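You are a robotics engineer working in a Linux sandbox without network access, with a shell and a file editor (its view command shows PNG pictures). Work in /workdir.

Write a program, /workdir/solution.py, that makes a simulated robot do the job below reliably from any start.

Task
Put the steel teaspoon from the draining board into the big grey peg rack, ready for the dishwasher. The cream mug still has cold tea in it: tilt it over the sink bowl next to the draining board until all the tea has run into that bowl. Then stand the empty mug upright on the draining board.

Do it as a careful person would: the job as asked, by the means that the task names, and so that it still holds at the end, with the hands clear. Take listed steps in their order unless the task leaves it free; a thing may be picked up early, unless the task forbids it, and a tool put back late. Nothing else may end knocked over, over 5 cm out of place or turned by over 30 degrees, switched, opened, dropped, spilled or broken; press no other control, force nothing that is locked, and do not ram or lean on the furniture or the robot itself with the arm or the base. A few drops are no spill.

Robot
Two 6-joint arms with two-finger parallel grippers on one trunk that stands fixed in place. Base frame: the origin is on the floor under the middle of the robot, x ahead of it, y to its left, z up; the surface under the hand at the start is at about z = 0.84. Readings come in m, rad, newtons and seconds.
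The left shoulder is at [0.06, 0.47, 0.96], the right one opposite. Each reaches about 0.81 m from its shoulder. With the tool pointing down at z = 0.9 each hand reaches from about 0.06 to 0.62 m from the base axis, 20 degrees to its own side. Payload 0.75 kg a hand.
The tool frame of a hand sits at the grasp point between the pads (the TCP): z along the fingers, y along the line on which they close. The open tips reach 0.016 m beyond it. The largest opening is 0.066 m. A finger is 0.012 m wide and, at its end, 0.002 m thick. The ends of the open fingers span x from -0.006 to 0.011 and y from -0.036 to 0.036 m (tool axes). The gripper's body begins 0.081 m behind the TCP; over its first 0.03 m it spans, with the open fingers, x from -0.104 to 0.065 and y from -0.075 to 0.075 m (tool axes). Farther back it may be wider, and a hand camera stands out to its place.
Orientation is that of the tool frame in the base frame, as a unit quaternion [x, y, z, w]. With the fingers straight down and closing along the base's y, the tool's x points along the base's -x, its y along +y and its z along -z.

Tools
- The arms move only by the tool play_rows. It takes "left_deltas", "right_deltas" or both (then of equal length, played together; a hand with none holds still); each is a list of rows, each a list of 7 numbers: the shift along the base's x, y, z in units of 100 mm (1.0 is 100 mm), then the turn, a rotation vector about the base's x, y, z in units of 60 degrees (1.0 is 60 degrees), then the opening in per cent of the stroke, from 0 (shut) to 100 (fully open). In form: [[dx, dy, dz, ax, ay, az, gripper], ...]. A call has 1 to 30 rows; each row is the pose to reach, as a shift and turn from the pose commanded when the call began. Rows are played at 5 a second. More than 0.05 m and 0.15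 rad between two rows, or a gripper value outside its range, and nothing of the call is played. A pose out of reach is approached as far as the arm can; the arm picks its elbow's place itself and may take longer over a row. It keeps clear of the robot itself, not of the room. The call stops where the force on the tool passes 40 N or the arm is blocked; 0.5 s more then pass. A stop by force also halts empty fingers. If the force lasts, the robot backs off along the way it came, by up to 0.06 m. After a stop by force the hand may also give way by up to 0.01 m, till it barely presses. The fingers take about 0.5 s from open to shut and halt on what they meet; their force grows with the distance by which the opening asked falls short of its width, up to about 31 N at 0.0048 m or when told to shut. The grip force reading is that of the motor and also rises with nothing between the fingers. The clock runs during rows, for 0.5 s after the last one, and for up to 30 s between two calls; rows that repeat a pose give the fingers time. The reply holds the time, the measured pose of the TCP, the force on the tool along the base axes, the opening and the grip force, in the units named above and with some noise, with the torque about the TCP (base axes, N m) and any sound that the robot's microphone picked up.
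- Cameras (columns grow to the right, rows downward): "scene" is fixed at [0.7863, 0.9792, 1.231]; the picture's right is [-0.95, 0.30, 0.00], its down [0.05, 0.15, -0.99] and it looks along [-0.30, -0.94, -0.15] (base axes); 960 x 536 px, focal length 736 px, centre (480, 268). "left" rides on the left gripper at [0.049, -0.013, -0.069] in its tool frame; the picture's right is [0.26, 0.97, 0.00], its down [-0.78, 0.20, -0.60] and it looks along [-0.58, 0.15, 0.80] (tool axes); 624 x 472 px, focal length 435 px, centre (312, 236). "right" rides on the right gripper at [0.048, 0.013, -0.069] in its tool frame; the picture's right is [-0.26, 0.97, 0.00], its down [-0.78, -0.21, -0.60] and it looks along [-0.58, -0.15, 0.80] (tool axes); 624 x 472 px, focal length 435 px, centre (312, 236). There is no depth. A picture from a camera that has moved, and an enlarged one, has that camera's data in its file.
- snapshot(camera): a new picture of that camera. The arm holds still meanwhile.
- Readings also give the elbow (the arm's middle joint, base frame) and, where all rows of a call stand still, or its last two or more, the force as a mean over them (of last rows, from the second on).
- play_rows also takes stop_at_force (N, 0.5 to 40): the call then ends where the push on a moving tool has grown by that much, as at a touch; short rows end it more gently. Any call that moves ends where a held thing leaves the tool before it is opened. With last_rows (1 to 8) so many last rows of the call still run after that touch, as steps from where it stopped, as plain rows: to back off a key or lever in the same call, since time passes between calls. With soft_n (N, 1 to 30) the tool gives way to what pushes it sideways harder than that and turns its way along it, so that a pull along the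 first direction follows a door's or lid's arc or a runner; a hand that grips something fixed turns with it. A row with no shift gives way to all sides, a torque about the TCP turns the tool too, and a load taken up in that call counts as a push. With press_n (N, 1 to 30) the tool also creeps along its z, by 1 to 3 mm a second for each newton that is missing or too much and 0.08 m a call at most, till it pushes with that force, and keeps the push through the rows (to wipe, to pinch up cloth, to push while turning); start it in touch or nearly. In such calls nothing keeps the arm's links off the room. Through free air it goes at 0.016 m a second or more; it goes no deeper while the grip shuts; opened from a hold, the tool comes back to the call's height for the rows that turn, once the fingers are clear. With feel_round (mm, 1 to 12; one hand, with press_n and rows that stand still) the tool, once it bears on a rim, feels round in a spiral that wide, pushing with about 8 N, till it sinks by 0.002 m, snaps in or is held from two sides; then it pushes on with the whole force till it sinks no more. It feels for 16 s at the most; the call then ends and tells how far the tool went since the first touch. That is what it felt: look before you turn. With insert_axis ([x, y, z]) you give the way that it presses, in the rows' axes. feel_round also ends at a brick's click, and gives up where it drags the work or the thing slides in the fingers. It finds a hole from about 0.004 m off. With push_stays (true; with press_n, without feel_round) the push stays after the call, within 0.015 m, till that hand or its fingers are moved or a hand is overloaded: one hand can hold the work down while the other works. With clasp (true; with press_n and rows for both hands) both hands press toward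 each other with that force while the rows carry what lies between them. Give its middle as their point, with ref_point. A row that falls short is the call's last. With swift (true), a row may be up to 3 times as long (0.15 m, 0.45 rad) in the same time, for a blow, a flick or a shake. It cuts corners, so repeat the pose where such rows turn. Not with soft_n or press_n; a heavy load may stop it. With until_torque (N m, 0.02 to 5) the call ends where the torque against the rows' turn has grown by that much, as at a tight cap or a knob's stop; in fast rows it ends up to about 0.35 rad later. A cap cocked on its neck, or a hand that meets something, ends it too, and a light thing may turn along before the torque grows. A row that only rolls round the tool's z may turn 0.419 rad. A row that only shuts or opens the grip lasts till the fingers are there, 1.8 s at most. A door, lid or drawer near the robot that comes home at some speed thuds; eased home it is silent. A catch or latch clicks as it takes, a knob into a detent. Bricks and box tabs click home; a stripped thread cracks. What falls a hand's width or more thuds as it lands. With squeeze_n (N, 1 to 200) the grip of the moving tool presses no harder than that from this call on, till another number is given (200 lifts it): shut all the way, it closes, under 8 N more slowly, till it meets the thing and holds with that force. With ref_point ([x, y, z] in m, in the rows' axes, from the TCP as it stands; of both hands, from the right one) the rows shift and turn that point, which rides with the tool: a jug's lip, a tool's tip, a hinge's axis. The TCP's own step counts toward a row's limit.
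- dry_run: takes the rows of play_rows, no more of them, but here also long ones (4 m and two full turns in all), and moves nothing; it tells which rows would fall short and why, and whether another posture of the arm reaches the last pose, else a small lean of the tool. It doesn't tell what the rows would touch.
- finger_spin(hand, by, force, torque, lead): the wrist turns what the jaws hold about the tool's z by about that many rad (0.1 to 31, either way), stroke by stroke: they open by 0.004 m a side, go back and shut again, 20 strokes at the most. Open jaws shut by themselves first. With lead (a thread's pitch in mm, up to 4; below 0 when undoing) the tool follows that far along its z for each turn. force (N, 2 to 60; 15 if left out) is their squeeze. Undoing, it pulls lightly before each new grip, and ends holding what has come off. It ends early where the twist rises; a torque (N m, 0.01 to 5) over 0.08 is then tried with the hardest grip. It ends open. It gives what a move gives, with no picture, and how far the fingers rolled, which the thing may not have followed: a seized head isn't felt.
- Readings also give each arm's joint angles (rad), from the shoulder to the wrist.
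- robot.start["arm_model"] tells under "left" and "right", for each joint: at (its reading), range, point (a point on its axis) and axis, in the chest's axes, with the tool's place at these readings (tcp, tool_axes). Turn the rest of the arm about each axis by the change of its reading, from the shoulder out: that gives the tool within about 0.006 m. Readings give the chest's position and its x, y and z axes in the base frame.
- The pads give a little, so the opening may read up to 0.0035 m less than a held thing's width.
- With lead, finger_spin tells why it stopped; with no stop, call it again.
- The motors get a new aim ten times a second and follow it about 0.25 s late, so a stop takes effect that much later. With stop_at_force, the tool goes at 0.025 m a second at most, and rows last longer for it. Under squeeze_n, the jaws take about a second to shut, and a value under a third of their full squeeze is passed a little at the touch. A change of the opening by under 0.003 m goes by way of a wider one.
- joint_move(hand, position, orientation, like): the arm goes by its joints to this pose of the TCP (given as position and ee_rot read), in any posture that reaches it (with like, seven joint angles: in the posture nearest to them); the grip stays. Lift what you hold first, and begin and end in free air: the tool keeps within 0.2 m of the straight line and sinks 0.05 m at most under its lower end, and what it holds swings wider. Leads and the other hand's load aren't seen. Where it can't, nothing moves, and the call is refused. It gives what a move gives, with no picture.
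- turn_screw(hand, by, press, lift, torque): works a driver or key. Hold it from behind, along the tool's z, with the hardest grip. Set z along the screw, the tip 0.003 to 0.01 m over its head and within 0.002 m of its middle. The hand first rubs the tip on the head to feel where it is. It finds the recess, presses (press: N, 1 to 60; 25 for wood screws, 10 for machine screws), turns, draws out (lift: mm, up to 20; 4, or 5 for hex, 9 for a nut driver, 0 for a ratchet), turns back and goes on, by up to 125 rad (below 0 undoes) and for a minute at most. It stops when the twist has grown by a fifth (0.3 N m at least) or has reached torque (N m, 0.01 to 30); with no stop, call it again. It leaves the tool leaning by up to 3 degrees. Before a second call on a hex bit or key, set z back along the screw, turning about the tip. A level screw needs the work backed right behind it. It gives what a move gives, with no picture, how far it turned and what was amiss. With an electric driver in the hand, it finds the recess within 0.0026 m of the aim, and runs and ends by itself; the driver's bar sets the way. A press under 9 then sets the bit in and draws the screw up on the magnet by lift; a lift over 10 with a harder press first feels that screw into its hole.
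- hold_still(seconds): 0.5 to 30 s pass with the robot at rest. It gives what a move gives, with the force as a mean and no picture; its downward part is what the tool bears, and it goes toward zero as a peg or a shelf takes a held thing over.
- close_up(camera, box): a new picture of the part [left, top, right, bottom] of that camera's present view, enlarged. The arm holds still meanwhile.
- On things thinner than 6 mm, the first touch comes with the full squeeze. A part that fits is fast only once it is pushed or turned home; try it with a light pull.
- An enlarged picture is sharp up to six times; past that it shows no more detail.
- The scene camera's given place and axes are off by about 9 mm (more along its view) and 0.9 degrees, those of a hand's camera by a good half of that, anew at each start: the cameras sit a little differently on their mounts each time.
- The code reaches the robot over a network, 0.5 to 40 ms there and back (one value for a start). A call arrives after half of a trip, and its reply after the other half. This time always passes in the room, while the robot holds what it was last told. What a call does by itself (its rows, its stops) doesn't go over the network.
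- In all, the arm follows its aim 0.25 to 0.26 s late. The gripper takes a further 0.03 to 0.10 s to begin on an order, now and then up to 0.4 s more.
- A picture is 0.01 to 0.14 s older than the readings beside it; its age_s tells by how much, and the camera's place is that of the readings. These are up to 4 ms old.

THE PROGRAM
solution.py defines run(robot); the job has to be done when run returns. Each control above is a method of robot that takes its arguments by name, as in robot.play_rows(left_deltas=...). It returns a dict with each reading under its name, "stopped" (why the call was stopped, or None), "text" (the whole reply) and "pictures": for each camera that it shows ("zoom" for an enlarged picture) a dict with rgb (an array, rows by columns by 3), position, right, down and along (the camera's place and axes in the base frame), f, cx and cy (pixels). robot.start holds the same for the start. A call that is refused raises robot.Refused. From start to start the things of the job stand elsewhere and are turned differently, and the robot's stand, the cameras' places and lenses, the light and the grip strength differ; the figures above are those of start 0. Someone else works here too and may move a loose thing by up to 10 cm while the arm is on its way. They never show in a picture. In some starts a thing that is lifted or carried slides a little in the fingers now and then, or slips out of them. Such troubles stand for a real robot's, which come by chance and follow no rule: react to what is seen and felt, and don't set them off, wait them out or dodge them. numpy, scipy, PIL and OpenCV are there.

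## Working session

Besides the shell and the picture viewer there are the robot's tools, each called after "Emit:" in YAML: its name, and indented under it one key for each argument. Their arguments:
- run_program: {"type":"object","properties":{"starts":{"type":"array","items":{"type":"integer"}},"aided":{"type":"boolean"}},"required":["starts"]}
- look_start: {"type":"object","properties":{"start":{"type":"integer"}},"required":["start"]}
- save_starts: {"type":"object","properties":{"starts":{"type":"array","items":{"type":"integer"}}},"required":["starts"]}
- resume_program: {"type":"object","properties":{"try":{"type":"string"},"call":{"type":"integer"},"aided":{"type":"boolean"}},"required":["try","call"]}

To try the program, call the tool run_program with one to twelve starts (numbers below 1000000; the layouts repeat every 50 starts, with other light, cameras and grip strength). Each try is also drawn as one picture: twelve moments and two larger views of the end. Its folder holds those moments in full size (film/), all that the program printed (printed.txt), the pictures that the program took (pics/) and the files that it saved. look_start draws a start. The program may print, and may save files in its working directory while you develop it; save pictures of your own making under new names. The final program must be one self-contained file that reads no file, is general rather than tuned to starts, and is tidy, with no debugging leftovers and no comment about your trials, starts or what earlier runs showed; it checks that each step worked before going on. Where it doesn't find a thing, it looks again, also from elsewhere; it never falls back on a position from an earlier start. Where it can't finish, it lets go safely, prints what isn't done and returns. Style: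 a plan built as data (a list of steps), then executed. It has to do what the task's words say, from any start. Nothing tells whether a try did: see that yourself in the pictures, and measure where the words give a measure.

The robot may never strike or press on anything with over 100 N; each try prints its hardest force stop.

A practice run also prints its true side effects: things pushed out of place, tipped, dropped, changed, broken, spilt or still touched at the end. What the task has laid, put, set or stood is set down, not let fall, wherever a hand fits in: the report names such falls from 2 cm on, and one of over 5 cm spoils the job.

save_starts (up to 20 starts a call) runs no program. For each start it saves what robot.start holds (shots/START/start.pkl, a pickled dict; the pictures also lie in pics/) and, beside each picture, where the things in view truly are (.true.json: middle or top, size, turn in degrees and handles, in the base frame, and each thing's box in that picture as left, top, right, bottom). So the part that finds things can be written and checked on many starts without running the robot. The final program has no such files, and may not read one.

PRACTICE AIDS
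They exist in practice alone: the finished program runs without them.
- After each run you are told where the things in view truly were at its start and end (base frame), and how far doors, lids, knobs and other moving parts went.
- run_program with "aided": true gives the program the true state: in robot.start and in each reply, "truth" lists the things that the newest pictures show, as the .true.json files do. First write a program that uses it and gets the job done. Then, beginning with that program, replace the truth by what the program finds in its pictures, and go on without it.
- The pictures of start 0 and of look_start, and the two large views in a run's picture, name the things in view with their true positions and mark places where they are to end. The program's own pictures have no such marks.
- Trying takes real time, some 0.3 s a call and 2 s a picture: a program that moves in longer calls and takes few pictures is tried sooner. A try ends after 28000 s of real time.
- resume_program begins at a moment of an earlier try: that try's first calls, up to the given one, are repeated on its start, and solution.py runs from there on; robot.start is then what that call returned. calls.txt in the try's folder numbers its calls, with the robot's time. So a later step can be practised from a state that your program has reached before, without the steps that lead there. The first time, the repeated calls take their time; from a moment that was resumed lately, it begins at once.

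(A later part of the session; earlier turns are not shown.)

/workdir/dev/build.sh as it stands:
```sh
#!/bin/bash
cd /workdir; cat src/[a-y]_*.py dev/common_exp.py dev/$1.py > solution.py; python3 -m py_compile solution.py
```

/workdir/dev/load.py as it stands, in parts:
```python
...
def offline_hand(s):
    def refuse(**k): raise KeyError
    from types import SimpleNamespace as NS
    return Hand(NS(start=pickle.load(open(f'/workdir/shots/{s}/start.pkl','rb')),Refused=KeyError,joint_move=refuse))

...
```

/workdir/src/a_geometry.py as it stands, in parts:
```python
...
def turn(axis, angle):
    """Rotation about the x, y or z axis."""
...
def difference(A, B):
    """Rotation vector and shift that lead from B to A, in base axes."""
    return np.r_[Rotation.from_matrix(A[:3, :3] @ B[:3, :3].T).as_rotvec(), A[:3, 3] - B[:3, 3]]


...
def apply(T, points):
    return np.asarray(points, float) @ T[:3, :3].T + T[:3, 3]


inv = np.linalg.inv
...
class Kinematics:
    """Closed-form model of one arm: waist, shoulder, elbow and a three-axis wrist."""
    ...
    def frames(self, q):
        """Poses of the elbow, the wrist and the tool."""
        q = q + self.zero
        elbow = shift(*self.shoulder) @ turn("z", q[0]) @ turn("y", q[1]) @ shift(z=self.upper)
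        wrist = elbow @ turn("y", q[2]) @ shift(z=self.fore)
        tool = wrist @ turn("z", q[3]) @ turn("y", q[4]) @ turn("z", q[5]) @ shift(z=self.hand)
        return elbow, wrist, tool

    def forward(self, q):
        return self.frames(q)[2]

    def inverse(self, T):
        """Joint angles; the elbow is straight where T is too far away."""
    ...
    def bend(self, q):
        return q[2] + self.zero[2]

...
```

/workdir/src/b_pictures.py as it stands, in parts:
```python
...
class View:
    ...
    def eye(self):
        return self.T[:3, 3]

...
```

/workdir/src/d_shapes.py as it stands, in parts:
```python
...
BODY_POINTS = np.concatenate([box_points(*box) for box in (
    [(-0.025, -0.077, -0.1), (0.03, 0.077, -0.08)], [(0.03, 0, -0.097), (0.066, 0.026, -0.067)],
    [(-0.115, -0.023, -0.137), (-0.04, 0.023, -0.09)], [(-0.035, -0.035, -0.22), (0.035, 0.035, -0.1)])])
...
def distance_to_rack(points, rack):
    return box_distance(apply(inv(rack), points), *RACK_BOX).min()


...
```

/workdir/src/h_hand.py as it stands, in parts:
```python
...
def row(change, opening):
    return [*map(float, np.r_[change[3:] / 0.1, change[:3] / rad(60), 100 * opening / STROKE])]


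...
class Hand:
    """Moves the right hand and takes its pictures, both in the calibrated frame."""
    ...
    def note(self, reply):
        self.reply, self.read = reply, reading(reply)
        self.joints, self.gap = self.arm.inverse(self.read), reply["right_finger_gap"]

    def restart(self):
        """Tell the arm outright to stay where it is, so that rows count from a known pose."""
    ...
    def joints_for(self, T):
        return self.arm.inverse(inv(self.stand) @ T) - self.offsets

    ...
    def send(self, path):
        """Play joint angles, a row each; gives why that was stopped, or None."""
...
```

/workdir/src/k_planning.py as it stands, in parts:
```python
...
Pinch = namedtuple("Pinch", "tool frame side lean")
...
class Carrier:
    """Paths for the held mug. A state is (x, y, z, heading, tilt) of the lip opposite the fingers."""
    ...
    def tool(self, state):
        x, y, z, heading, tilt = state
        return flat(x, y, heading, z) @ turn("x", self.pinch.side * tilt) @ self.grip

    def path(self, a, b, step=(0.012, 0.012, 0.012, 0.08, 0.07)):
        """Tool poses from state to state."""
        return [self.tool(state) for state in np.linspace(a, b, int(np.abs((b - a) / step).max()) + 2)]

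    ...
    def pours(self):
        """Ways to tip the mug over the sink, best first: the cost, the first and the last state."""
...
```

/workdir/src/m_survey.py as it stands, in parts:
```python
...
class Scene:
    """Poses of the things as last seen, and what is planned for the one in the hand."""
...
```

View /workdir/runs/027_start30/pics/150_scene.png

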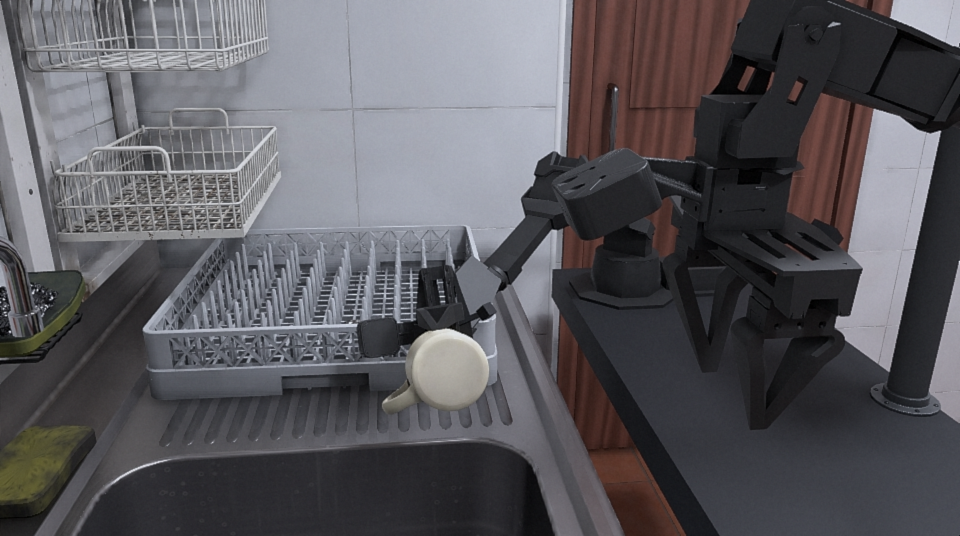

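View /workdir/runs/027_start30/film/11_236s.png

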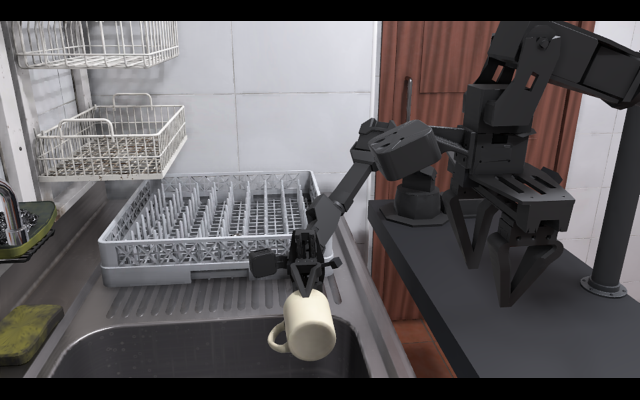

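```bash
cd /workdir; cat > dev/t40.py <<'E'
exec(open('/workdir/dev/load.py').read())
for run in sys.argv[1:]:
    s=int(run.split('start')[1]); h=offline_hand(s)
    D=pickle.load(open(f'/workdir/runs/{run}/log.pkl','rb'))['log']
    print(run)
    for l in D:
        if l.get('pinch') and l['gap']<0.02:
            rack=l['scene']['rack']; T=l['tool']; q=h.arm.inverse(T); e,w,t=h.arm.frames(q)
            fore=np.linspace(e[:3,3],w[:3,3],20); hd=np.linspace(w[:3,3],apply(t,(0,0,-0.1)),10)
            print(l['tag'],'bend %.2f'%h.arm.bend(q),'q',q.round(2),'wrist in rack',apply(inv(rack),w[:3,3]).round(3),'fore %.3f hand %.3f body %.3f'%(distance_to_rack(fore,rack),distance_to_rack(hd,rack),distance_to_rack(apply(T,BODY_POINTS),rack)))
E
python3 dev/t40.py 027_start30 027_start3 027_start4 027_start16 027_start9 025_start0 025_start5
```

```text
027_start30
fetch_mug:20 bend 0.92 q [ 0.74  0.67  1.12  0.23  0.78 -0.39] wrist in rack [-0.171  0.243  1.094] fore 0.153 hand 0.083 body 0.014
fetch_mug:21 bend 0.89 q [ 0.74  0.65  1.09  0.21  0.82 -0.37] wrist in rack [-0.173  0.244  1.115] fore 0.174 hand 0.102 body 0.031
fetch_mug:22 bend 1.25 q [ 0.93  0.43  1.45 -0.21  0.67  0.36] wrist in rack [-0.282  0.26   1.116] fore 0.178 hand 0.105 body 0.041
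pick_up_mug:26 bend 1.00 q [ 0.94  0.62  1.19 -0.21  0.94  0.51] wrist in rack [-0.26   0.302  1.1  ] fore 0.168 hand 0.101 body 0.037
pick_up_mug:27 bend 0.94 q [ 0.94  0.6   1.14 -0.2   1.01  0.49] wrist in rack [-0.26   0.303  1.124] fore 0.191 hand 0.120 body 0.062
pour_tea:28 bend 0.79 q [ 0.82  0.98  0.99  2.5   0.94 -0.76] wrist in rack [-0.178  0.297  0.96 ] fore 0.040 hand 0.050 body 0.025
027_start3
fetch_mug:24 bend 0.80 q [ 0.73  0.77  0.99 -0.18  0.6   0.24] wrist in rack [-0.208  0.262  1.075] fore 0.135 hand 0.082 body 0.029
fetch_mug:25 bend 0.75 q [ 0.73  0.76  0.95 -0.17  0.67  0.23] wrist in rack [-0.208  0.262  1.098] fore 0.157 hand 0.100 body 0.041
fetch_mug:26 bend 1.16 q [ 0.97  0.52  1.35 -0.69  0.71  1.03] wrist in rack [-0.34   0.299  1.101] fore 0.190 hand 0.118 body 0.054
pick_up_mug:30 bend 0.78 q [ 0.71  0.73  0.97  0.33  1.32 -1.24] wrist in rack [-0.203  0.248  1.106] fore 0.165 hand 0.077 body 0.018
pick_up_mug:31 bend 0.74 q [ 0.71  0.71  0.93  0.33  1.37 -1.22] wrist in rack [-0.204  0.247  1.128] fore 0.187 hand 0.098 body 0.040
pour_tea:32 bend 0.79 q [ 0.71  0.71  0.99  0.34  1.32 -1.24] wrist in rack [-0.205  0.245  1.112] fore 0.171 hand 0.082 body 0.023
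fetch_mug:36 bend 0.95 q [ 0.89  0.64  1.15 -0.38  1.09 -2.12] wrist in rack [-0.285  0.299  1.098] fore 0.169 hand 0.083 body 0.039
fetch_mug:37 bend 0.92 q [ 0.88  0.62  1.12 -0.37  1.15 -2.15] wrist in rack [-0.286  0.298  1.118] fore 0.187 hand 0.099 body 0.059
fetch_mug:38 bend 0.90 q [ 0.89  0.63  1.09 -0.4   1.22 -1.98] wrist in rack [-0.285  0.301  1.121] fore 0.190 hand 0.099 body 0.062
pick_up_mug:42 bend 0.94 q [ 0.72  0.64  1.14  0.37  1.09 -0.98] wrist in rack [-0.222  0.238  1.103] fore 0.162 hand 0.078 body 0.014
pick_up_mug:43 bend 0.90 q [ 0.72  0.63  1.09  0.36  1.15 -0.96] wrist in rack [-0.221  0.239  1.122] fore 0.181 hand 0.096 body 0.033
pour_tea:44 bend 0.50 q [ 0.78  1.16  0.7   2.44  0.88 -0.66] wrist in rack [-0.2    0.311  0.939] fore 0.022 hand 0.061 body 0.028
027_start4
fetch_mug:20 bend 0.68 q [ 0.66  0.88  0.87  0.08  0.43 -0.1 ] wrist in rack [-0.162  0.244  1.051] fore 0.110 hand 0.071 body 0.017
fetch_mug:21 bend 0.62 q [ 0.66  0.88  0.82  0.07  0.5  -0.09] wrist in rack [-0.161  0.246  1.07 ] fore 0.129 hand 0.086 body 0.029
fetch_mug:22 bend 0.67 q [ 0.66  0.83  0.87  0.07  0.43 -0.08] wrist in rack [-0.167  0.241  1.079] fore 0.138 hand 0.096 body 0.037
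fetch_mug:26 bend 0.74 q [ 0.67  0.87  0.94 -0.02  0.28  0.01] wrist in rack [-0.17   0.245  1.038] fore 0.097 hand 0.068 body 0.012
fetch_mug:27 bend 0.75 q [ 0.67  0.86  0.94 -0.    0.29 -0.01] wrist in rack [-0.171  0.245  1.04 ] fore 0.099 hand 0.070 body 0.014
fetch_mug:31 bend 0.72 q [ 0.68  0.88  0.92 -0.18  0.3   0.2 ] wrist in rack [-0.174  0.255  1.038] fore 0.097 hand 0.073 body 0.011
fetch_mug:32 bend 0.71 q [ 0.68  0.88  0.9  -0.16  0.32  0.18] wrist in rack [-0.174  0.255  1.045] fore 0.104 hand 0.078 body 0.018
fetch_mug:36 bend 0.58 q [ 0.74  0.96  0.77 -0.97  0.72 -1.94] wrist in rack [-0.186  0.289  1.036] fore 0.101 hand 0.065 body 0.014
fetch_mug:37 bend 0.55 q [ 0.74  0.94  0.74 -0.91  0.75 -2.02] wrist in rack [-0.186  0.289  1.053] fore 0.117 hand 0.077 body 0.015
fetch_mug:38 bend 0.58 q [ 0.74  0.94  0.77 -0.95  0.73 -1.95] wrist in rack [-0.187  0.288  1.047] fore 0.112 hand 0.073 body 0.016
fetch_mug:42 bend 0.63 q [ 0.66  0.93  0.83  0.01  0.34 -0.01] wrist in rack [-0.161  0.252  1.039] fore 0.098 hand 0.074 body 0.013
fetch_mug:43 bend 0.57 q [ 0.67  0.92  0.77 -0.01  0.41  0.  ] wrist in rack [-0.159  0.254  1.06 ] fore 0.119 hand 0.090 body 0.033
fetch_mug:44 bend 0.61 q [ 0.67  0.92  0.8  -0.01  0.36  0.01] wrist in rack [-0.16   0.253  1.048] fore 0.107 hand 0.081 body 0.022
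027_start16
fetch_mug:21 bend 0.86 q [ 0.67  0.74  1.06  0.17  0.57 -0.24] wrist in rack [-0.205  0.239  1.076] fore 0.135 hand 0.076 body 0.016
fetch_mug:22 bend 0.84 q [ 0.67  0.74  1.04  0.17  0.59 -0.24] wrist in rack [-0.204  0.239  1.082] fore 0.141 hand 0.081 body 0.020
fetch_mug:26 bend 0.84 q [ 0.66  0.75  1.03  0.26  0.61 -0.36] wrist in rack [-0.199  0.236  1.077] fore 0.136 hand 0.077 body 0.015
fetch_mug:27 bend 0.79 q [ 0.66  0.74  0.99  0.24  0.66 -0.35] wrist in rack [-0.197  0.236  1.094] fore 0.153 hand 0.091 body 0.025
fetch_mug:28 bend 0.84 q [ 0.66  0.72  1.03  0.27  0.61 -0.37] wrist in rack [-0.201  0.233  1.094] fore 0.153 hand 0.093 body 0.026
fetch_mug:32 bend 0.84 q [ 0.68  0.77  1.03  0.14  0.47 -0.18] wrist in rack [-0.204  0.246  1.064] fore 0.123 hand 0.077 body 0.023
fetch_mug:33 bend 0.83 q [ 0.68  0.77  1.03  0.14  0.48 -0.18] wrist in rack [-0.205  0.247  1.069] fore 0.128 hand 0.082 body 0.025
fetch_mug:37 bend 0.80 q [ 0.69  0.79  0.99  0.14  0.49 -0.17] wrist in rack [-0.203  0.252  1.065] fore 0.124 hand 0.082 body 0.023
fetch_mug:38 bend 0.81 q [ 0.7   0.78  1.01  0.11  0.48 -0.15] wrist in rack [-0.207  0.254  1.066] fore 0.125 hand 0.084 body 0.025
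fetch_mug:42 bend 0.81 q [ 0.66  0.78  1.01  0.39  0.52 -0.5 ] wrist in rack [-0.193  0.238  1.064] fore 0.123 hand 0.076 body 0.018
fetch_mug:43 bend 0.78 q [ 0.66  0.78  0.97  0.36  0.58 -0.47] wrist in rack [-0.192  0.238  1.077] fore 0.136 hand 0.086 body 0.025
fetch_mug:44 bend 0.80 q [ 0.66  0.75  1.    0.39  0.54 -0.5 ] wrist in rack [-0.196  0.235  1.087] fore 0.146 hand 0.097 body 0.034
027_start9
pick_up_mug:20 bend 0.96 q [ 0.67  0.63  1.16 -0.    0.91 -0.  ] wrist in rack [-0.147  0.283  1.102] fore 0.164 hand 0.093 body 0.034
pick_up_mug:21 bend 0.91 q [ 0.67  0.62  1.11 -0.01  0.98  0.  ] wrist in rack [-0.147  0.285  1.124] fore 0.186 hand 0.111 body 0.047
pour_tea:22 bend 1.09 q [ 1.11  0.92  1.28 -2.49  1.17  0.84] wrist in rack [-0.328  0.421  0.919] fore 0.152 hand 0.188 body 0.147
stand_mug:23 bend 1.03 q [ 0.91  0.55  1.23 -0.42  1.47  1.85] wrist in rack [-0.25   0.357  1.123] fore 0.206 hand 0.119 body 0.079
025_start0
fetch_mug:20 bend 0.86 q [ 0.64  0.7   1.05  0.19  0.9  -0.38] wrist in rack [-0.145  0.264  1.099] fore 0.159 hand 0.090 body 0.024
fetch_mug:21 bend 0.82 q [ 0.64  0.68  1.02  0.19  0.96 -0.38] wrist in rack [-0.147  0.265  1.119] fore 0.179 hand 0.107 body 0.037
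fetch_mug:22 bend 1.42 q [ 0.79  0.31  1.62  0.13  0.7  -0.25] wrist in rack [-0.272  0.253  1.121] fore 0.182 hand 0.104 body 0.038
pick_up_mug:26 bend 1.05 q [ 0.85  0.57  1.25 -0.09  1.08  0.36] wrist in rack [-0.242  0.324  1.109] fore 0.183 hand 0.113 body 0.045
pick_up_mug:27 bend 1.00 q [ 0.85  0.55  1.19 -0.09  1.15  0.36] wrist in rack [-0.243  0.326  1.131] fore 0.203 hand 0.129 body 0.068
pour_tea:28 bend 1.07 q [ 0.79  0.94  1.27  2.63  1.14 -1.02] wrist in rack [-0.21   0.316  0.912] fore 0.028 hand 0.066 body 0.026
stand_mug:29 bend 1.09 q [ 0.84  0.5   1.29 -0.04  1.1   0.16] wrist in rack [-0.249  0.311  1.132] fore 0.201 hand 0.123 body 0.066
025_start5
pick_up_mug:26 bend 1.01 q [ 0.95  0.58  1.2  -0.11  1.21  0.66] wrist in rack [-0.177  0.372  1.116] fore 0.200 hand 0.149 body 0.070
pick_up_mug:27 bend 0.96 q [ 0.94  0.57  1.15 -0.11  1.28  0.65] wrist in rack [-0.173  0.372  1.134] fore 0.212 hand 0.158 body 0.083
pour_tea:28 bend 1.26 q [ 0.86  0.84  1.45  2.64  1.24 -1.1 ] wrist in rack [-0.154  0.329  0.918] fore 0.045 hand 0.079 body 0.041
stand_mug:29 bend 1.18 q [ 0.94  0.43  1.38 -0.08  1.17  0.44] wrist in rack [-0.194  0.34   1.136] fore 0.213 hand 0.138 body 0.074
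```

```bash
cd /workdir; cat > dev/mk10.py <<'E'
exec(open('/workdir/dev/load.py').read())
import base64
s=30; h=offline_hand(s); D=pickle.load(open(f'/workdir/runs/027_start{s}/log.pkl','rb'))['log']
l=D[28]; sc=Scene(**l['scene']); pin=Pinch(*l['pinch']); car=Carrier(h,sc,pin)
qc=h.arm.inverse(l['tool']); off=qc-l['joints']; print('off',off)
best=min(car.pours(),key=lambda o:np.linalg.norm(difference(car.tool(o[2]),l['tool'])*(.1,.1,.1,1,1,1))); print(best, difference(car.tool(best[2]),l['tool']))
poses=car.path(best[2],best[1]); path=np.array([h.joints_for(T) for T in poses])
for T,q in zip(poses,path):
    e,w,t=h.arm.frames(q); fore=np.linspace(e[:3,3],w[:3,3],30)
    print(q.round(2),'bend %.2f fore %.3f body %.3f'%(h.arm.bend(q),distance_to_rack(fore,sc.rack),distance_to_rack(apply(T,BODY_POINTS),sc.rack)),apply(inv(sc.rack),w[:3,3]).round(3))
st=pickle.load(open(f'/workdir/shots/{s}/start.pkl','rb'))
open('/workdir/dev/d10.py','w').write('MODEL=%r\nPATH=np.array(%r)\n'%({k:(st[k] if k=='arm_model' else list(st[k])) for k in ('arm_model','chest position')},(path-off).round(4).tolist()))
E
python3 dev/mk10.py; head -c 900 dev/d10.py
```

```text
off [-0.0000023  -0.00085916  0.00048951 -0.0381051  -0.02779899 -0.02983458]
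(np.float64(4.159625606356153), array([0.42296736, 0.08415753, 0.925     , 0.26179939, 0.97738438]), array([0.47296736, 0.13415753, 0.965     , 0.26179939, 2.00712864])) [ 0.02029524  0.01756574 -0.001655    0.00071955 -0.00206842  0.00515445]
[ 0.82  0.97  1.    2.52  0.95 -0.75] bend 0.80 fore 0.041 body 0.025 [-0.179  0.296  0.962]
[ 0.82  0.94  1.03  2.46  0.91 -0.75] bend 0.84 fore 0.048 body 0.025 [-0.183  0.293  0.972]
[ 0.82  0.9   1.06  2.4   0.86 -0.74] bend 0.87 fore 0.056 body 0.025 [-0.186  0.291  0.982]
[ 0.82  0.87  1.09  2.34  0.82 -0.73] bend 0.89 fore 0.063 body 0.024 [-0.19   0.289  0.992]
[ 0.83  0.85  1.11  2.27  0.77 -0.71] bend 0.91 fore 0.071 body 0.028 [-0.194  0.288  1.001]
[ 0.83  0.82  1.12  2.2   0.72 -0.68] bend 0.93 fore 0.080 body 0.036 [-0.198  0.288  1.011]
[ 0.84  0.8   1.13  2.12  0.67 -0.64] bend 0.94 fore 0.088 body 0.046 [-0.203  0.289  1.02 ]
[ 0.85  0.78  1.14  2.03  0.62 -0.58] bend 0.94 fore 0.097 body 0.056 [-0.208  0.291  1.029]
[ 0.86  0.76  1.14  1.92  0.57 -0.51] bend 0.94 fore 0.105 body 0.066 [-0.213  0.293  1.037]
[ 0.87  0.75  1.14  1.8   0.53 -0.43] bend 0.94 fore 0.114 body 0.075 [-0.218  0.296  1.045]
[ 0.88  0.74  1.13  1.65  0.49 -0.32] bend 0.93 fore 0.122 body 0.083 [-0.223  0.3    1.052]
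[ 0.9   0.73  1.12  1.49  0.46 -0.2 ] bend 0.93 fore 0.130 body 0.092 [-0.229  0.304  1.059]
[ 0.91  0.73  1.11  1.31  0.44 -0.05] bend 0.91 fore 0.137 body 0.100 [-0.234  0.309  1.065]
[0.93 0.73 1.09 1.12 0.44 0.1 ] bend 0.90 fore 0.144 body 0.108 [-0.24   0.315  1.071]
[0.94 0.73 1.07 0.93 0.44 0.26] bend 0.88 fore 0.150 body 0.115 [-0.247  0.321  1.076]
[0.96 0.73 1.05 0.75 0.46 0.41] bend 0.85 fore 0.156 body 0.122 [-0.253  0.327  1.08 ]
MODEL={'arm_model': {'left': {'at': [1.06116, 0.43179, 0.0, 0.72798, 0.00157, 1.99491, 1.05959], 'range': [[-3.05433, 3.05433], [-1.81514, 1.22173], [0.0, 0.0], [0.03491, 3.10669], [-3.05433, 3.05433], [-1.8326, 2.19911], [-3.05433, 3.05433]], 'point': [[0.06, 0.47, -0.0481], [0.06, 0.47, 0.0], [0.06, 0.47, 0.0], [0.1476, 0.3132, 0.2475], [0.2371, 0.1531, 0.3274], [0.2818, 0.0731, 0.3674], [0.281, 0.0742, 0.2626]], 'axis': [[0.0, 0.0, -1.0], [0.8729, 0.4879, 0.0], [0.0, 0.0, 0.0], [0.8729, 0.4879, 0.0], [-0.4472, 0.8002, -0.3995], [0.8732, 0.4873, -0.0014], [0.0076, -0.0108, 0.9999]], 'slides': [False, False, False, False, False, False, False], 'tcp': [0.2804, 0.0753, 0.1676], 'tool_axes': [[-1.0, 0.0013, 0.0068], [0.0014, 0.9999, 0.0108], [-0.0068, 0.0108, -0.9999]]}, 'right': {'at': [0.86935, 0.1028, 0.0, 1.21248, -0.0007, 1.83678, 0.86725], 'range': [[-3.05433, 3.05433], [-1.81514, 1.
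```

```bash
cd /workdir; cat > dev/e10_.py <<'E'
def bare_hand(robot):
    h = Hand.__new__(Hand); h.robot, h.arm = robot, Kinematics(MODEL, 'right')
    h.offsets, h.stand, h.mount, h.trim = np.zeros(6), np.eye(4), np.eye(4), np.zeros(6)
    h.opening, h.trail = 0, []
    h.note(robot.hold_still(seconds=0.5)); h.restart(); return h
def tau(h):
    T = h.arm.forward(h.joints); J = np.array([difference(h.arm.forward(h.joints + 1e-5 * e), T) / 1e-5 for e in np.eye(6)])
    return J @ np.r_[h.reply['right_wrist_torque'], h.reply['right_contact_force']]
def say(h, tag, why=None):
    F = np.array(h.reply['right_contact_force'])
    print(f"{tag} q{h.joints[1]:.2f},{h.arm.bend(h.joints):.2f} lag{(h.joints-h.goal)[1]:.3f},{(h.joints-h.goal)[2]:.3f} F{np.linalg.norm(F):.0f}", F.round(0), 'tau', tau(h)[:5].round(1), (why or '')[:16])
def run(robot):
    h = bare_hand(robot); say(h, 'start')
    for k in range(1, 9, 2):
        why = h.send(list(PATH[k:k + 2])); say(h, f'low{k}', why)
    robot.snapshot(camera='scene')
    up = np.array([0.15, -0.3, 0, 0, 0, 0])
    why = h.send(list(np.linspace(h.goal, PATH[0] + up, 12)[1:])); say(h, 'up', why)
    why = h.send(list(PATH[1:] + up)); say(h, 'high path', why)
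    base = PATH[-1] + up
    def at(q1, bend): return np.r_[base[0], q1, bend - h.arm.zero[2], base[3:]]
    def go(q, n, tag): say(h, tag, h.send(list(np.linspace(h.goal, q, n + 1)[1:])))
    for b in (0.9, 0.75, 0.6, 0.45):
        q1 = 0.95 - b / 2
        go(at(q1 - 0.1, b + 0.1), 8, 'pre'); go(at(q1, b), 5, f'out {b}')
        go(at(q1 - 0.06, b + 0.12), 4, 'retract')
        go(at(q1, b), 5, 'out')
        go(at(q1 - 0.1, b - 0.01), 4, 'shoulder up')
        go(at(q1 - 0.095, b + 0.15), 4, 'elbow in')
E
cat dev/d10.py dev/e10_.py > dev/e10.py; dev/build.sh e10
```

```text
(no output)
```

Emit:
resume_program:
  try: "027_start30"
  call: 127
  aided: true

```text
start 30: the program ran to its end; ended at 261 s after 40 calls; force stops 7, the hardest at 40 N; side effects: stained mug tipped; stained mug is still touched; stained mug does not stay where it was left; teaspoon was let fall 2 cm into its place; picture: runs/028_start30/film.png
truly, at the start (base frame, m): teaspoon middle [0.382, -0.006, 0.845], turned 25.0 degrees; grey peg rack top [0.605, -0.357, 0.852], turned 179.0 degrees; tea-stained mug middle [0.544, -0.027, 0.887], turned 17.0 degrees; right sink bowl middle [0.603, 0.289, 0.69], turned -90.0 degrees; draining board top [0.59, -0.3, 0.84], turned -90.0 degrees; grey peg rack middle [0.605, -0.357, 0.891], turned 179.0 degrees
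truly, at the end (base frame, m): teaspoon middle [0.53, -0.291, 0.86], turned -7.0 degrees; tea-stained mug middle [0.335, 0.234, 1.111], turned 6.0 degrees; right sink bowl middle [0.603, 0.289, 0.69], turned -90.0 degrees
truly, parts that move: dishwasher door turns from 0 (shut) to 90 (open) degrees: 0 at the start, 0 to 0 on the way, 0 at the end
0.001 F5 [-1. -0.  5.] tau [ 0.5 -3.6 -2.2  0.4  1.1] stopped in row 3
low5 q0.94,0.93 lag0.000,-0.000 F8 [4. 3. 6.] tau [-0.9 -4.5 -3.5  1.   0.7] stopped in row 3
low7 q0.93,0.96 lag0.004,-0.001 F4 [-1. -1.  4.] tau [ 0.6 -2.9 -1.6  0.3  1. ] stopped in row 4
up q0.95,0.89 lag0.015,0.004 F5 [3. 3. 2.] tau [-0.7 -1.5 -1.5  0.4 -0.1] stopped in row 7
high path q0.96,0.95 lag0.016,0.000 F4 [3. 2. 1.] tau [-1.1 -0.9 -1.   0.3 -0.2] stopped in row 3
pre q0.96,0.96 lag0.010,0.002 F4 [1. 3. 3.] tau [ 0.5 -2.5 -1.9  0.3  0.6] stopped in row 4
out 0.9 q0.52,0.90 lag0.022,0.003 F11 [ 3.  6. -9.] tau [-0.2  7.5  4.2 -0.5  1. ] 
retract q0.46,1.02 lag0.017,0.004 F27 [13. 24. -2.] tau [-2.5  4.4 -2.4  0.1 -2.9] 
out q0.52,0.90 lag0.016,0.000 F27 [-12. -22. -10.] tau [ 2.1  2.7  6.7 -0.6  3.6] 
shoulder up q0.43,0.89 lag0.025,-0.004 F12 [ -0.   4. -11.] tau [ 1.1  7.9  5.1 -0.7  1.3] 
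elbow in q0.43,1.05 lag0.020,-0.001 F8 [4. 6. 2.] tau [-1.  -0.6 -2.   0.1 -1.2] 
pre q0.49,0.86 lag0.012,0.009 F27 [-10. -23.  -9.] tau [ 1.5  2.1  6.2 -0.5  3.9] 
out 0.75 q0.58,0.77 lag0.010,0.016 F28 [-12. -24.  -8.] tau [ 2.3  1.3  5.5 -0.4  3.9] 
retract q0.54,0.87 lag0.027,-0.002 F31 [14. 28. -0.] tau [-2.1  4.8 -2.2 -0.  -2.9] 
out q0.59,0.75 lag0.015,-0.000 F30 [-15. -25.  -9.] tau [ 3.3  1.7  5.8 -0.3  3.8] 
shoulder up q0.49,0.75 lag0.016,0.010 F10 [ 1.  5. -9.] tau [ 0.4  7.3  4.5 -0.7  1.1] 
elbow in q0.49,0.90 lag0.012,0.002 F5 [1. 4. 3.] tau [ 0.1 -1.5 -1.8  0.2 -0.8] 
pre q0.56,0.71 lag0.012,0.013 F28 [-12. -24. -10.] tau [ 2.2  1.5  5.3 -0.5  3.8] 
out 0.6 q0.66,0.61 lag0.012,0.008 F33 [-16. -27.  -9.] tau [ 3.6  0.8  4.9 -0.1  3.9] 
retract q0.61,0.72 lag0.024,-0.000 F33 [16. 29. -0.] tau [-3.4  5.5 -1.5 -0.2 -3.2] 
out q0.66,0.61 lag0.015,0.005 F32 [-17. -26.  -9.] tau [ 4.3  0.7  4.7 -0.2  3.8] 
shoulder up q0.58,0.58 lag0.031,-0.011 F12 [  0.   0. -12.] tau [-0.4  8.1  5.5 -0.7  1.4] 
elbow in q0.58,0.76 lag0.026,0.008 F13 [ 6. 12.  3.] tau [-0.8  0.1 -2.1  0.1 -1.4] 
pre q0.64,0.57 lag0.012,0.015 F30 [-15. -24.  -9.] tau [ 4.   0.7  4.4 -0.2  4.1] 
out 0.45 q0.73,0.47 lag0.008,0.019 F32 [-16. -27.  -8.] tau [ 3.7 -0.2  3.6 -0.1  4. ] 
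retract q0.69,0.57 lag0.027,0.004 F35 [16. 31. -0.] tau [-3.1  6.3 -0.5 -0.3 -3.2] 
out q0.74,0.46 lag0.016,0.007 F34 [-17. -28.  -9.] tau [ 4.1 -0.2  3.5  0.   3.7] 
shoulder up q0.66,0.43 lag0.030,-0.014 F31 [17. 26.  3.] tau [-4.1  6.6  1.1 -0.7 -2.1] 
elbow in q0.65,0.60 lag0.016,0.001 F5 [1. 4. 4.] tau [-0.2 -2.  -1.9  0.2 -0.9]
```

```bash
cd /workdir; head -12 runs/028_start30/printed.txt; ls runs/028_start30/pics | tail -4
```

```text
start q1.00,0.80 lag0.015,0.004 F2 [1. 2. 1.] tau [ 0.3 -0.8 -0.7  0.1  0.2] 
low1 q0.99,0.85 lag0.002,-0.001 F6 [ 0. -1.  6.] tau [-0.2 -4.3 -2.6  0.6  1.2] stopped in row 2
low3 q0.96,0.89 lag0.002,-0.001 F5 [-1. -0.  5.] tau [ 0.5 -3.6 -2.2  0.4  1.1] stopped in row 3
low5 q0.94,0.93 lag0.000,-0.000 F8 [4. 3. 6.] tau [-0.9 -4.5 -3.5  1.   0.7] stopped in row 3
low7 q0.93,0.96 lag0.004,-0.001 F4 [-1. -1.  4.] tau [ 0.6 -2.9 -1.6  0.3  1. ] stopped in row 4
up q0.95,0.89 lag0.015,0.004 F5 [3. 3. 2.] tau [-0.7 -1.5 -1.5  0.4 -0.1] stopped in row 7
high path q0.96,0.95 lag0.016,0.000 F4 [3. 2. 1.] tau [-1.1 -0.9 -1.   0.3 -0.2] stopped in row 3
pre q0.96,0.96 lag0.010,0.002 F4 [1. 3. 3.] tau [ 0.5 -2.5 -1.9  0.3  0.6] stopped in row 4
out 0.9 q0.52,0.90 lag0.022,0.003 F11 [ 3.  6. -9.] tau [-0.2  7.5  4.2 -0.5  1. ] 
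retract q0.46,1.02 lag0.017,0.004 F27 [13. 24. -2.] tau [-2.5  4.4 -2.4  0.1 -2.9] 
out q0.52,0.90 lag0.016,0.000 F27 [-12. -22. -10.] tau [ 2.1  2.7  6.7 -0.6  3.6] 
shoulder up q0.43,0.89 lag0.025,-0.004 F12 [ -0.   4. -11.] tau [ 1.1  7.9  5.1 -0.7  1.3] 
155_right.json
155_right.png
166_scene.json
166_scene.png
```

```bash
cd /workdir; python3 - <<'E'
s=open('dev/e10_.py').read()
s=s[:s.index('def say')]+'''REC=[]
def say(h, tag, why=None):
    F = np.array(h.reply['right_contact_force']); REC.append(dict(tag=tag,q=h.joints,goal=h.goal,F=F,M=np.array(h.reply['right_wrist_torque']),why=why,rising=h.rising))
    T=h.arm.forward(h.joints); w=h.arm.frames(h.joints)[1][:3,3]; e=h.arm.frames(h.joints)[0][:3,3]; ax=turn('z',h.joints[0])[:3,1]
    print(f"{tag} q{h.joints[1]:.2f},{h.arm.bend(h.joints):.2f} F{np.linalg.norm(F):.0f} t1 {np.cross(w-h.arm.shoulder,F)@ax:.1f} t2 {np.cross(w-e,F)@ax:.1f} M{np.linalg.norm(REC[-1]['M']):.1f}", (why or '')[8:17])
def run(robot):
    h = bare_hand(robot); say(h, 'start')
    def go(q, n, tag): say(h, tag, h.send(list(np.linspace(h.goal, q, n + 1)[1:])))
    side = np.array([0.22, 0, 0, 0, 0, 0])
    go(h.goal + side, 8, 'side')
    for k in range(1, 9, 2):
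        why = h.send(list(PATH[k:k + 2] + side)); say(h, f'low{k}', why)
    base = PATH[0] + side
    def at(q1, bend): return np.r_[base[0], q1, bend - h.arm.zero[2], base[3:]]
    for b in (1.2, 0.95, 0.7):
        q1 = 1.35 - b / 2
        go(at(q1 - 0.1, b + 0.1), 8, 'pre'); go(at(q1, b), 5, f'out {b}')
        go(at(q1 - 0.06, b + 0.12), 4, 'retract')
        go(at(q1, b), 5, 'out')
        go(at(q1 - 0.1, b - 0.01), 4, 'shoulder up')
        go(at(q1 - 0.095, b + 0.15), 4, 'elbow in')
    pickle.dump(REC, open('rec.pkl', 'wb'))
'''
open('dev/e10_.py','w').write(s)
E
cat dev/d10.py dev/e10_.py > dev/e10.py; dev/build.sh e10
```

```text
(no output)
```

Emit:
resume_program:
  try: "027_start30"
  call: 127
  aided: true

```text
start 30: the program ran to its end; ended at 251 s after 34 calls; force stops 9, the hardest at 40 N; side effects: stained mug tipped; stained mug is still touched; stained mug does not stay where it was left; teaspoon was let fall 2 cm into its place; picture: runs/029_start30/film.png
truly, at the start (base frame, m): teaspoon middle [0.382, -0.006, 0.845], turned 25.0 degrees; grey peg rack top [0.605, -0.357, 0.852], turned 179.0 degrees; tea-stained mug middle [0.544, -0.027, 0.887], turned 17.0 degrees; right sink bowl middle [0.603, 0.289, 0.69], turned -90.0 degrees; draining board top [0.59, -0.3, 0.84], turned -90.0 degrees; grey peg rack middle [0.605, -0.357, 0.891], turned 179.0 degrees
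truly, at the end (base frame, m): teaspoon middle [0.533, -0.287, 0.86], turned -8.0 degrees; grey peg rack top [0.609, -0.356, 0.852], turned 179.0 degrees; tea-stained mug middle [0.335, 0.254, 0.965], turned 20.0 degrees; right sink bowl middle [0.603, 0.289, 0.69], turned -90.0 degrees; draining board top [0.59, -0.3, 0.84], turned -90.0 degrees
start q1.00,0.80 F1 t1 -0.5 t2 -0.4 M0.3 
side q1.00,0.80 F15 t1 -0.3 t2 1.6 M0.4 
low1 q1.02,0.85 F4 t1 -0.8 t2 -0.8 M0.3 in row 2 
low3 q1.02,0.89 F6 t1 -3.4 t2 -1.8 M0.8 in row 3 
low5 q0.98,0.93 F6 t1 -3.0 t2 -1.7 M0.8 in row 4 
low7 q0.93,0.96 F5 t1 -2.5 t2 -1.1 M0.1 in row 4 
pre q0.67,1.30 F26 t1 5.3 t2 -1.6 M0.6 
out 1.2 q0.76,1.21 F21 t1 -1.3 t2 3.0 M0.4 
retract q0.71,1.32 F25 t1 6.5 t2 -0.8 M0.2 
out q0.76,1.21 F21 t1 -1.5 t2 2.8 M0.4 
shoulder up q0.67,1.20 F12 t1 6.1 t2 3.2 M0.2 
elbow in q0.67,1.34 F6 t1 -1.2 t2 -1.5 M0.4 
pre q0.79,1.06 F25 t1 -1.0 t2 3.4 M0.1 
out 0.95 q0.89,0.95 F26 t1 -0.9 t2 3.1 M0.1 
retract q0.84,1.07 F30 t1 6.8 t2 -0.8 M0.4 
out q0.89,0.95 F26 t1 -1.2 t2 3.0 M0.2 
shoulder up q0.90,0.95 F3 t1 -1.1 t2 -0.4 M0.1 in row 5 
elbow in q0.91,1.03 F4 t1 -0.7 t2 -1.0 M0.2 in row 4 
pre q0.92,0.80 F25 t1 -1.8 t2 2.0 M0.3 
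out 0.7 q1.02,0.71 F31 t1 -1.4 t2 2.6 M0.3 
retract q1.03,0.77 F4 t1 -0.6 t2 -0.7 M0.3 in row 4 
out q1.02,0.72 F11 t1 6.4 t2 3.1 M0.4 
shoulder up q1.04,0.70 F4 t1 -0.5 t2 -0.6 M0.3 in row 4 
elbow in q1.05,0.76 F4 t1 -0.6 t2 -0.8 M0.3 in row 3
```

```bash
cd /workdir; python3 - <<'E'
s=open('dev/e10_.py').read()
s=s[:s.index('def run')]+'''def run(robot):
    h = bare_hand(robot); say(h, 'start')
    def go(q, n, tag): say(h, tag, h.send(list(np.linspace(h.goal, q, n + 1)[1:])))
    side = np.array([0.22, 0, 0, 0, 0, 0])
    go(h.goal + side, 8, 'side')
    base = PATH[0] + side
    def at(q1, bend): return np.r_[base[0], q1, bend - h.arm.zero[2], base[3:]]
    for k in range(14):
        go(at(0.98 - 0.012 * k, 0.8), 1, f'up{k}'); print('   ', REC[-1]['F'], REC[-1]['M'], (h.joints - h.goal).round(3))
    robot.snapshot(camera='scene')
    pickle.dump(REC, open('rec.pkl', 'wb'))
'''
open('dev/e10_.py','w').write(s)
E
cat dev/d10.py dev/e10_.py > dev/e10.py; dev/build.sh e10
```

```text
(no output)
```

Emit:
resume_program:
  try: "027_start30"
  call: 127
  aided: true

```text
start 30: the program ran to its end; ended at 235 s after 29 calls; force stops 11, the hardest at 40 N; side effects: stained mug tipped; stained mug is still touched; teaspoon was let fall 2 cm into its place; picture: runs/030_start30/film.png
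truly, at the start (base frame, m): teaspoon middle [0.382, -0.006, 0.845], turned 25.0 degrees; grey peg rack top [0.605, -0.357, 0.852], turned 179.0 degrees; tea-stained mug middle [0.544, -0.027, 0.887], turned 17.0 degrees; right sink bowl middle [0.603, 0.289, 0.69], turned -90.0 degrees; draining board top [0.59, -0.3, 0.84], turned -90.0 degrees; grey peg rack middle [0.605, -0.357, 0.891], turned 179.0 degrees
truly, at the end (base frame, m): teaspoon middle [0.533, -0.287, 0.86], turned -8.0 degrees; grey peg rack top [0.609, -0.356, 0.852], turned 179.0 degrees; tea-stained mug middle [0.318, 0.236, 0.914], turned 25.0 degrees; right sink bowl middle [0.603, 0.289, 0.69], turned -90.0 degrees; draining board top [0.59, -0.3, 0.84], turned -90.0 degrees
start q1.00,0.79 F3 t1 -0.6 t2 -0.6 M0.3 
side q1.00,0.80 F28 t1 -1.0 t2 2.8 M0.0 
up0 q1.00,0.80 F22 t1 6.1 t2 0.7 M0.3 
    [ 10.2  16.4 -11.4] [-0.28 -0.18  0.02] [-0.003  0.023  0.002 -0.016 -0.015 -0.002]
up1 q1.00,0.80 F20 t1 6.5 t2 1.3 M0.5 
    [  8.   13.6 -12. ] [-0.41  0.06 -0.22] [-0.002  0.034  0.002 -0.01  -0.013  0.003]
up2 q1.02,0.81 F3 t1 -0.5 t2 -0.6 M0.3 in row 1 
    [2.1 2.2 0.7] [ 0.24 -0.01  0.13] [-0.001  0.016  0.001 -0.007 -0.004  0.002]
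up3 q1.02,0.80 F30 t1 12.6 t2 3.9 M0.6 
    [  9.7  16.2 -23.3] [-0.56 -0.02 -0.22] [-0.001  0.073  0.004 -0.009 -0.011 -0.003]
up4 q1.03,0.80 F4 t1 -0.9 t2 -0.8 M0.3 in row 1 
    [2.4 2.6 1.4] [ 0.23 -0.02  0.15] [ 0.     0.015  0.001 -0.007 -0.006  0.002]
up5 q1.05,0.81 F4 t1 -0.8 t2 -0.9 M0.2 in row 3 
    [2.  3.6 1.1] [ 0.18 -0.01  0.09] [-0.001  0.016  0.    -0.006 -0.003  0.001]
up6 q1.06,0.83 F4 t1 -0.8 t2 -0.8 M0.3 in row 3 
    [1.2 3.8 1. ] [ 0.24 -0.03  0.16] [ 0.     0.015  0.001 -0.005 -0.006 -0.001]
up7 q1.07,0.86 F6 t1 -2.5 t2 -1.7 M0.6 in row 3 
    [2.3 3.2 4.1] [-0.54 -0.11  0.13] [ 0.     0.011  0.    -0.004 -0.005 -0.001]
up8 q1.06,0.87 F7 t1 -3.9 t2 -2.0 M0.6 in row 3 
    [0.6 0.9 7.1] [-0.56 -0.13  0.16] [-0.     0.     0.002 -0.001  0.    -0.   ]
up9 q1.05,0.89 F9 t1 -4.2 t2 -2.8 M1.0 in row 4 
    [3.7 4.9 7. ] [-1.03  0.04 -0.11] [ 0.     0.001 -0.001 -0.001 -0.004 -0.001]
up10 q1.04,0.91 F8 t1 -4.3 t2 -1.9 M0.7 in row 4 
    [-0.8 -0.2  8. ] [-0.64 -0.1   0.15] [-0.     0.002 -0.001 -0.002 -0.001  0.001]
up11 q1.03,0.94 F7 t1 -3.6 t2 -1.5 M0.8 in row 4 
    [-0.3 -1.5  6.9] [-0.75 -0.09  0.08] [-0.001  0.002 -0.001 -0.006 -0.004  0.003]
up12 q1.02,0.95 F8 t1 -4.3 t2 -1.9 M0.8 in row 4 
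    [ 0.1 -0.3  8. ] [-0.77 -0.08  0.07] [-0.001  0.002 -0.001 -0.002 -0.001  0.001]
up13 q1.02,0.96 F8 t1 -4.2 t2 -1.9 M0.8 in row 4 
    [ 0.3 -0.7  7.9] [-0.73 -0.15  0.14] [-0.001  0.001  0.    -0.004 -0.     0.   ]
```

```bash
cd /workdir; python3 - <<'E'
s=open('dev/e10_.py').read()
s=s[:s.index('def run')]+'''def raw(h, qs, **kw):
    aims = [h.arm.forward(q) for q in qs]
    h.note(h.robot.play_rows(right_deltas=[row(difference(a, h.aim), 0) for a in aims], **kw)); h.aim = aims[-1]; h.cmd = qs[-1]
    if h.reply['stopped']: h.restart(); h.cmd = h.goal; return True
def t12(h):
    F = np.array(h.reply['right_contact_force']); e, w, _ = h.arm.frames(h.joints); ax = turn('z', h.joints[0])[:3, 1]
    return np.cross(w[:3, 3] - h.arm.shoulder, F) @ ax, np.cross(w[:3, 3] - e[:3, 3], F) @ ax, np.linalg.norm(F)
def run(robot):
    h = bare_hand(robot); h.cmd = h.goal
    def go(q, step=0.04):
        n = int(np.abs((q - h.cmd) / (1, 1, 1.5, 2, 2, 2)).max() / step) + 1; qs = list(np.linspace(h.cmd, q, n + 1)[1:])
        for k in range(0, n, 30):
            if raw(h, qs[k:k + 30]): return True
    base = PATH[0] + np.array([0.22, 0, 0, 0, 0, 0])
    def at(q1, bend): return np.r_[base[0], q1, bend - h.arm.zero[2], base[3:]]
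    go(at(0.98, 0.8)); go(at(0.9, 1.3))
    for q1, b in ((0.5, 1.3), (0.7, 1.3), (0.3, 1.0), (0.45, 1.0), (0.6, 1.0), (0.7, 1.0), (0.8, 1.0), (0.8, 1.0), (0.9, 1.0)):
        for _ in range(4):
            if not go(at(q1 - 0.12, b + 0.1), 0.05): break
            print('X', end='')
        go(at(q1, b)); q0 = h.joints[1]; out = []
        for k in range(16):
            last = h.joints[1]
            if raw(h, [at(q1 - 0.02 - 0.01 * k, b - 0.006)]): out.append('STOP'); break
            out.append('%.0f/%.0f' % (t12(h)[0], 1000 * (last - h.joints[1])))
            if q0 - h.joints[1] > 0.06: break
        print(q1, b, ' '.join(out), 't2 %.1f' % t12(h)[1])
'''
open('dev/e10_.py','w').write(s)
E
cat dev/d10.py dev/e10_.py > dev/e10.py; dev/build.sh e10
```

```text
(no output)
```

Emit:
resume_program:
  try: "027_start30"
  call: 127
  aided: true

```text
start 30: the program crashed; ended at 268 s after 67 calls; force stops 1, the hardest at 40 N; side effects: stained mug tipped; stained mug is still touched; teaspoon was let fall 2 cm into its place; picture: runs/031_start30/film.png
truly, at the start (base frame, m): teaspoon middle [0.382, -0.006, 0.845], turned 25.0 degrees; grey peg rack top [0.605, -0.357, 0.852], turned 179.0 degrees; tea-stained mug middle [0.544, -0.027, 0.887], turned 17.0 degrees; right sink bowl middle [0.603, 0.289, 0.69], turned -90.0 degrees; draining board top [0.59, -0.3, 0.84], turned -90.0 degrees; grey peg rack middle [0.605, -0.357, 0.891], turned 179.0 degrees
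truly, at the end (base frame, m): teaspoon middle [0.533, -0.287, 0.86], turned -8.0 degrees; grey peg rack top [0.609, -0.356, 0.852], turned 179.0 degrees; tea-stained mug middle [0.301, 0.185, 1.216], turned 23.0 degrees; right sink bowl middle [0.603, 0.289, 0.69], turned -90.0 degrees; draining board top [0.59, -0.3, 0.84], turned -90.0 degrees
0.5 1.3 2/-2 2/0 4/0 5/1 6/10 6/11 5/9 5/12 6/13 6/8 t2 1.2
0.7 1.3 1/0 2/-1 4/0 6/1 6/9 6/10 6/11 6/10 6/13 6/12 t2 0.9
0.3 1.0 2/-1 3/1 5/-0 6/11 5/8 6/10 5/9 5/11 5/11 5/7 t2 2.7
0.45 1.0 3/-0 3/1 4/0 6/1 6/8 6/9 6/10 5/16 6/7 6/8 6/14 t2 1.7
0.6 1.0 3/0 4/-1 6/1 6/0 6/5 7/14 6/8 6/11 6/12 6/11 t2 0.4
Traceback (most recent call last):
  File "solution.py", line 1509, in run
    if not go(at(q1 - 0.12, b + 0.1), 0.05): break
           ~~^^^^^^^^^^^^^^^^^^^^^^^^^^^^^^
  File "solution.py", line 1503, in go
    if raw(h, qs[k:k + 30]): return True
       ~~~^^^^^^^^^^^^^^^^^
  File "solution.py", line 1493, in raw
    h.note(h.robot.play_rows(right_deltas=[row(difference(a, h.aim), 0) for a in aims], **kw)); h.aim = aims[-1]; h.cmd = qs[-1]
           ~~~~~~~~~~~~~~~~~^^^^^^^^^^^^^^^^^^^^^^^^^^^^^^^^^^^^^^^^^^^^^^^^^^^^^^^^^^^^^^^^^
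Refused: row 1 steps farther than a row can; nothing moved
```

```bash
cd /workdir; python3 - <<'E'
s=open('dev/e10_.py').read()
s=s.replace("((0.5, 1.3), (0.7, 1.3), (0.3, 1.0), (0.45, 1.0), (0.6, 1.0), (0.7, 1.0), (0.8, 1.0), (0.8, 1.0), (0.9, 1.0))","((0.7, 1.0), (0.8, 1.0), (0.85, 1.2), (0.6, 0.7), (0.7, 0.7), (0.8, 0.7), (0.9, 1.0), (0.9, 0.8))")
s=s.replace("go(at(q1 - 0.12, b + 0.1), 0.05)","go(at(min(q1, h.joints[1]) - 0.14, b + 0.3), 0.04)").replace("b - 0.006)","b - 0.012)").replace("> 0.06: break","> 0.04: break")
s=s.replace("            print('X', end='')\n","            print('X', end=''); go(at(h.joints[1] - 0.03, 1.25))\n")
open('dev/e10_.py','w').write(s)
E
cat dev/d10.py dev/e10_.py > dev/e10.py; dev/build.sh e10
```

```text
(no output)
```

Emit:
resume_program:
  try: "027_start30"
  call: 127
  aided: true

```text
start 30: the program ran to its end; ended at 297 s after 91 calls; force stops 1, the hardest at 40 N; side effects: stained mug tipped; stained mug is still touched; teaspoon was let fall 2 cm into its place; picture: runs/032_start30/film.png
truly, at the start (base frame, m): teaspoon middle [0.382, -0.006, 0.845], turned 25.0 degrees; grey peg rack top [0.605, -0.357, 0.852], turned 179.0 degrees; tea-stained mug middle [0.544, -0.027, 0.887], turned 17.0 degrees; right sink bowl middle [0.603, 0.289, 0.69], turned -90.0 degrees; draining board top [0.59, -0.3, 0.84], turned -90.0 degrees; grey peg rack middle [0.605, -0.357, 0.891], turned 179.0 degrees
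truly, at the end (base frame, m): teaspoon middle [0.533, -0.287, 0.86], turned -8.0 degrees; grey peg rack top [0.609, -0.356, 0.852], turned 179.0 degrees; tea-stained mug middle [0.329, 0.236, 1.088], turned 23.0 degrees; right sink bowl middle [0.603, 0.289, 0.69], turned -90.0 degrees; draining board top [0.59, -0.3, 0.84], turned -90.0 degrees
0.7 1.0 2/-1 3/0 5/-1 7/1 7/7 6/10 6/11 7/12 t2 1.9
0.8 1.0 1/-3 3/1 4/-1 4/0 6/1 6/8 6/12 7/13 7/10 t2 1.7
0.85 1.2 2/-1 2/1 4/-1 6/2 7/6 6/10 6/14 6/9 6/12 t2 0.3
0.6 0.7 2/-3 4/1 4/-0 6/2 6/9 6/15 6/9 6/10 t2 0.9
0.7 0.7 1/-1 3/1 4/0 6/-1 6/9 6/1 7/14 7/8 5/18 t2 0.6
0.8 0.7 2/-2 3/1 5/0 6/0 7/5 7/13 7/9 7/11 7/6 t2 2.3
0.9 1.0 2/-2 4/-1 4/1 7/1 6/0 7/17 6/2 7/17 6/6 t2 2.5
0.9 0.8 1/-1 3/0 4/0 5/-0 6/2 7/8 7/11 7/15 7/9 t2 1.4
```

```bash
cd /workdir; python3 - <<'E'
s=open('dev/e10_.py').read()
s=s[:s.index("    for q1, b in ((0.7, 1.0)")]+'''    def recover():
        for _ in range(3):
            if not go(at(h.joints[1] - 0.03, 1.1)): break
        go(at(0.6, 1.2))
    recover()
    for top in (0.95, 1.3):
        for b in (0.9, 0.75, 0.6):
            out = []; q1 = top - b / 2
            for n in (3, 6, 12, 28):
                go(at(q1 - 0.1, b + 0.1)); go(at(q1, b))
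                stop = raw(h, list(np.linspace(h.cmd, at(q1 - 0.14, b + 0.2), n + 1)[1:]))
                out.append(f"n{n}:" + (h.reply['stopped'][8:17] if stop else 'ok%.0f' % t12(h)[2]))
                if stop: recover()
            print(top, b, out)
    for q1, b in ((0.95, 0.7), (1.0, 0.65), (1.0, 0.8)):
        recover(); go(at(q1 - 0.1, b + 0.1)); go(at(q1, b)); q0 = h.joints[1]; out = []
        for k in range(16):
            last = h.joints[1]
            if raw(h, [at(q1 - 0.02 - 0.01 * k, b - 0.015 - 0.003 * k)]): out.append('STOP'); break
            out.append('%.0f/%.0f' % (t12(h)[0], 1000 * (last - h.joints[1])))
            if q0 - h.joints[1] > 0.04: break
        print(q1, b, ' '.join(out), 't2 %.1f' % t12(h)[1])
'''
open('dev/e10_.py','w').write(s)
E
cat dev/d10.py dev/e10_.py > dev/e10.py; dev/build.sh e10
```

```text
(no output)
```

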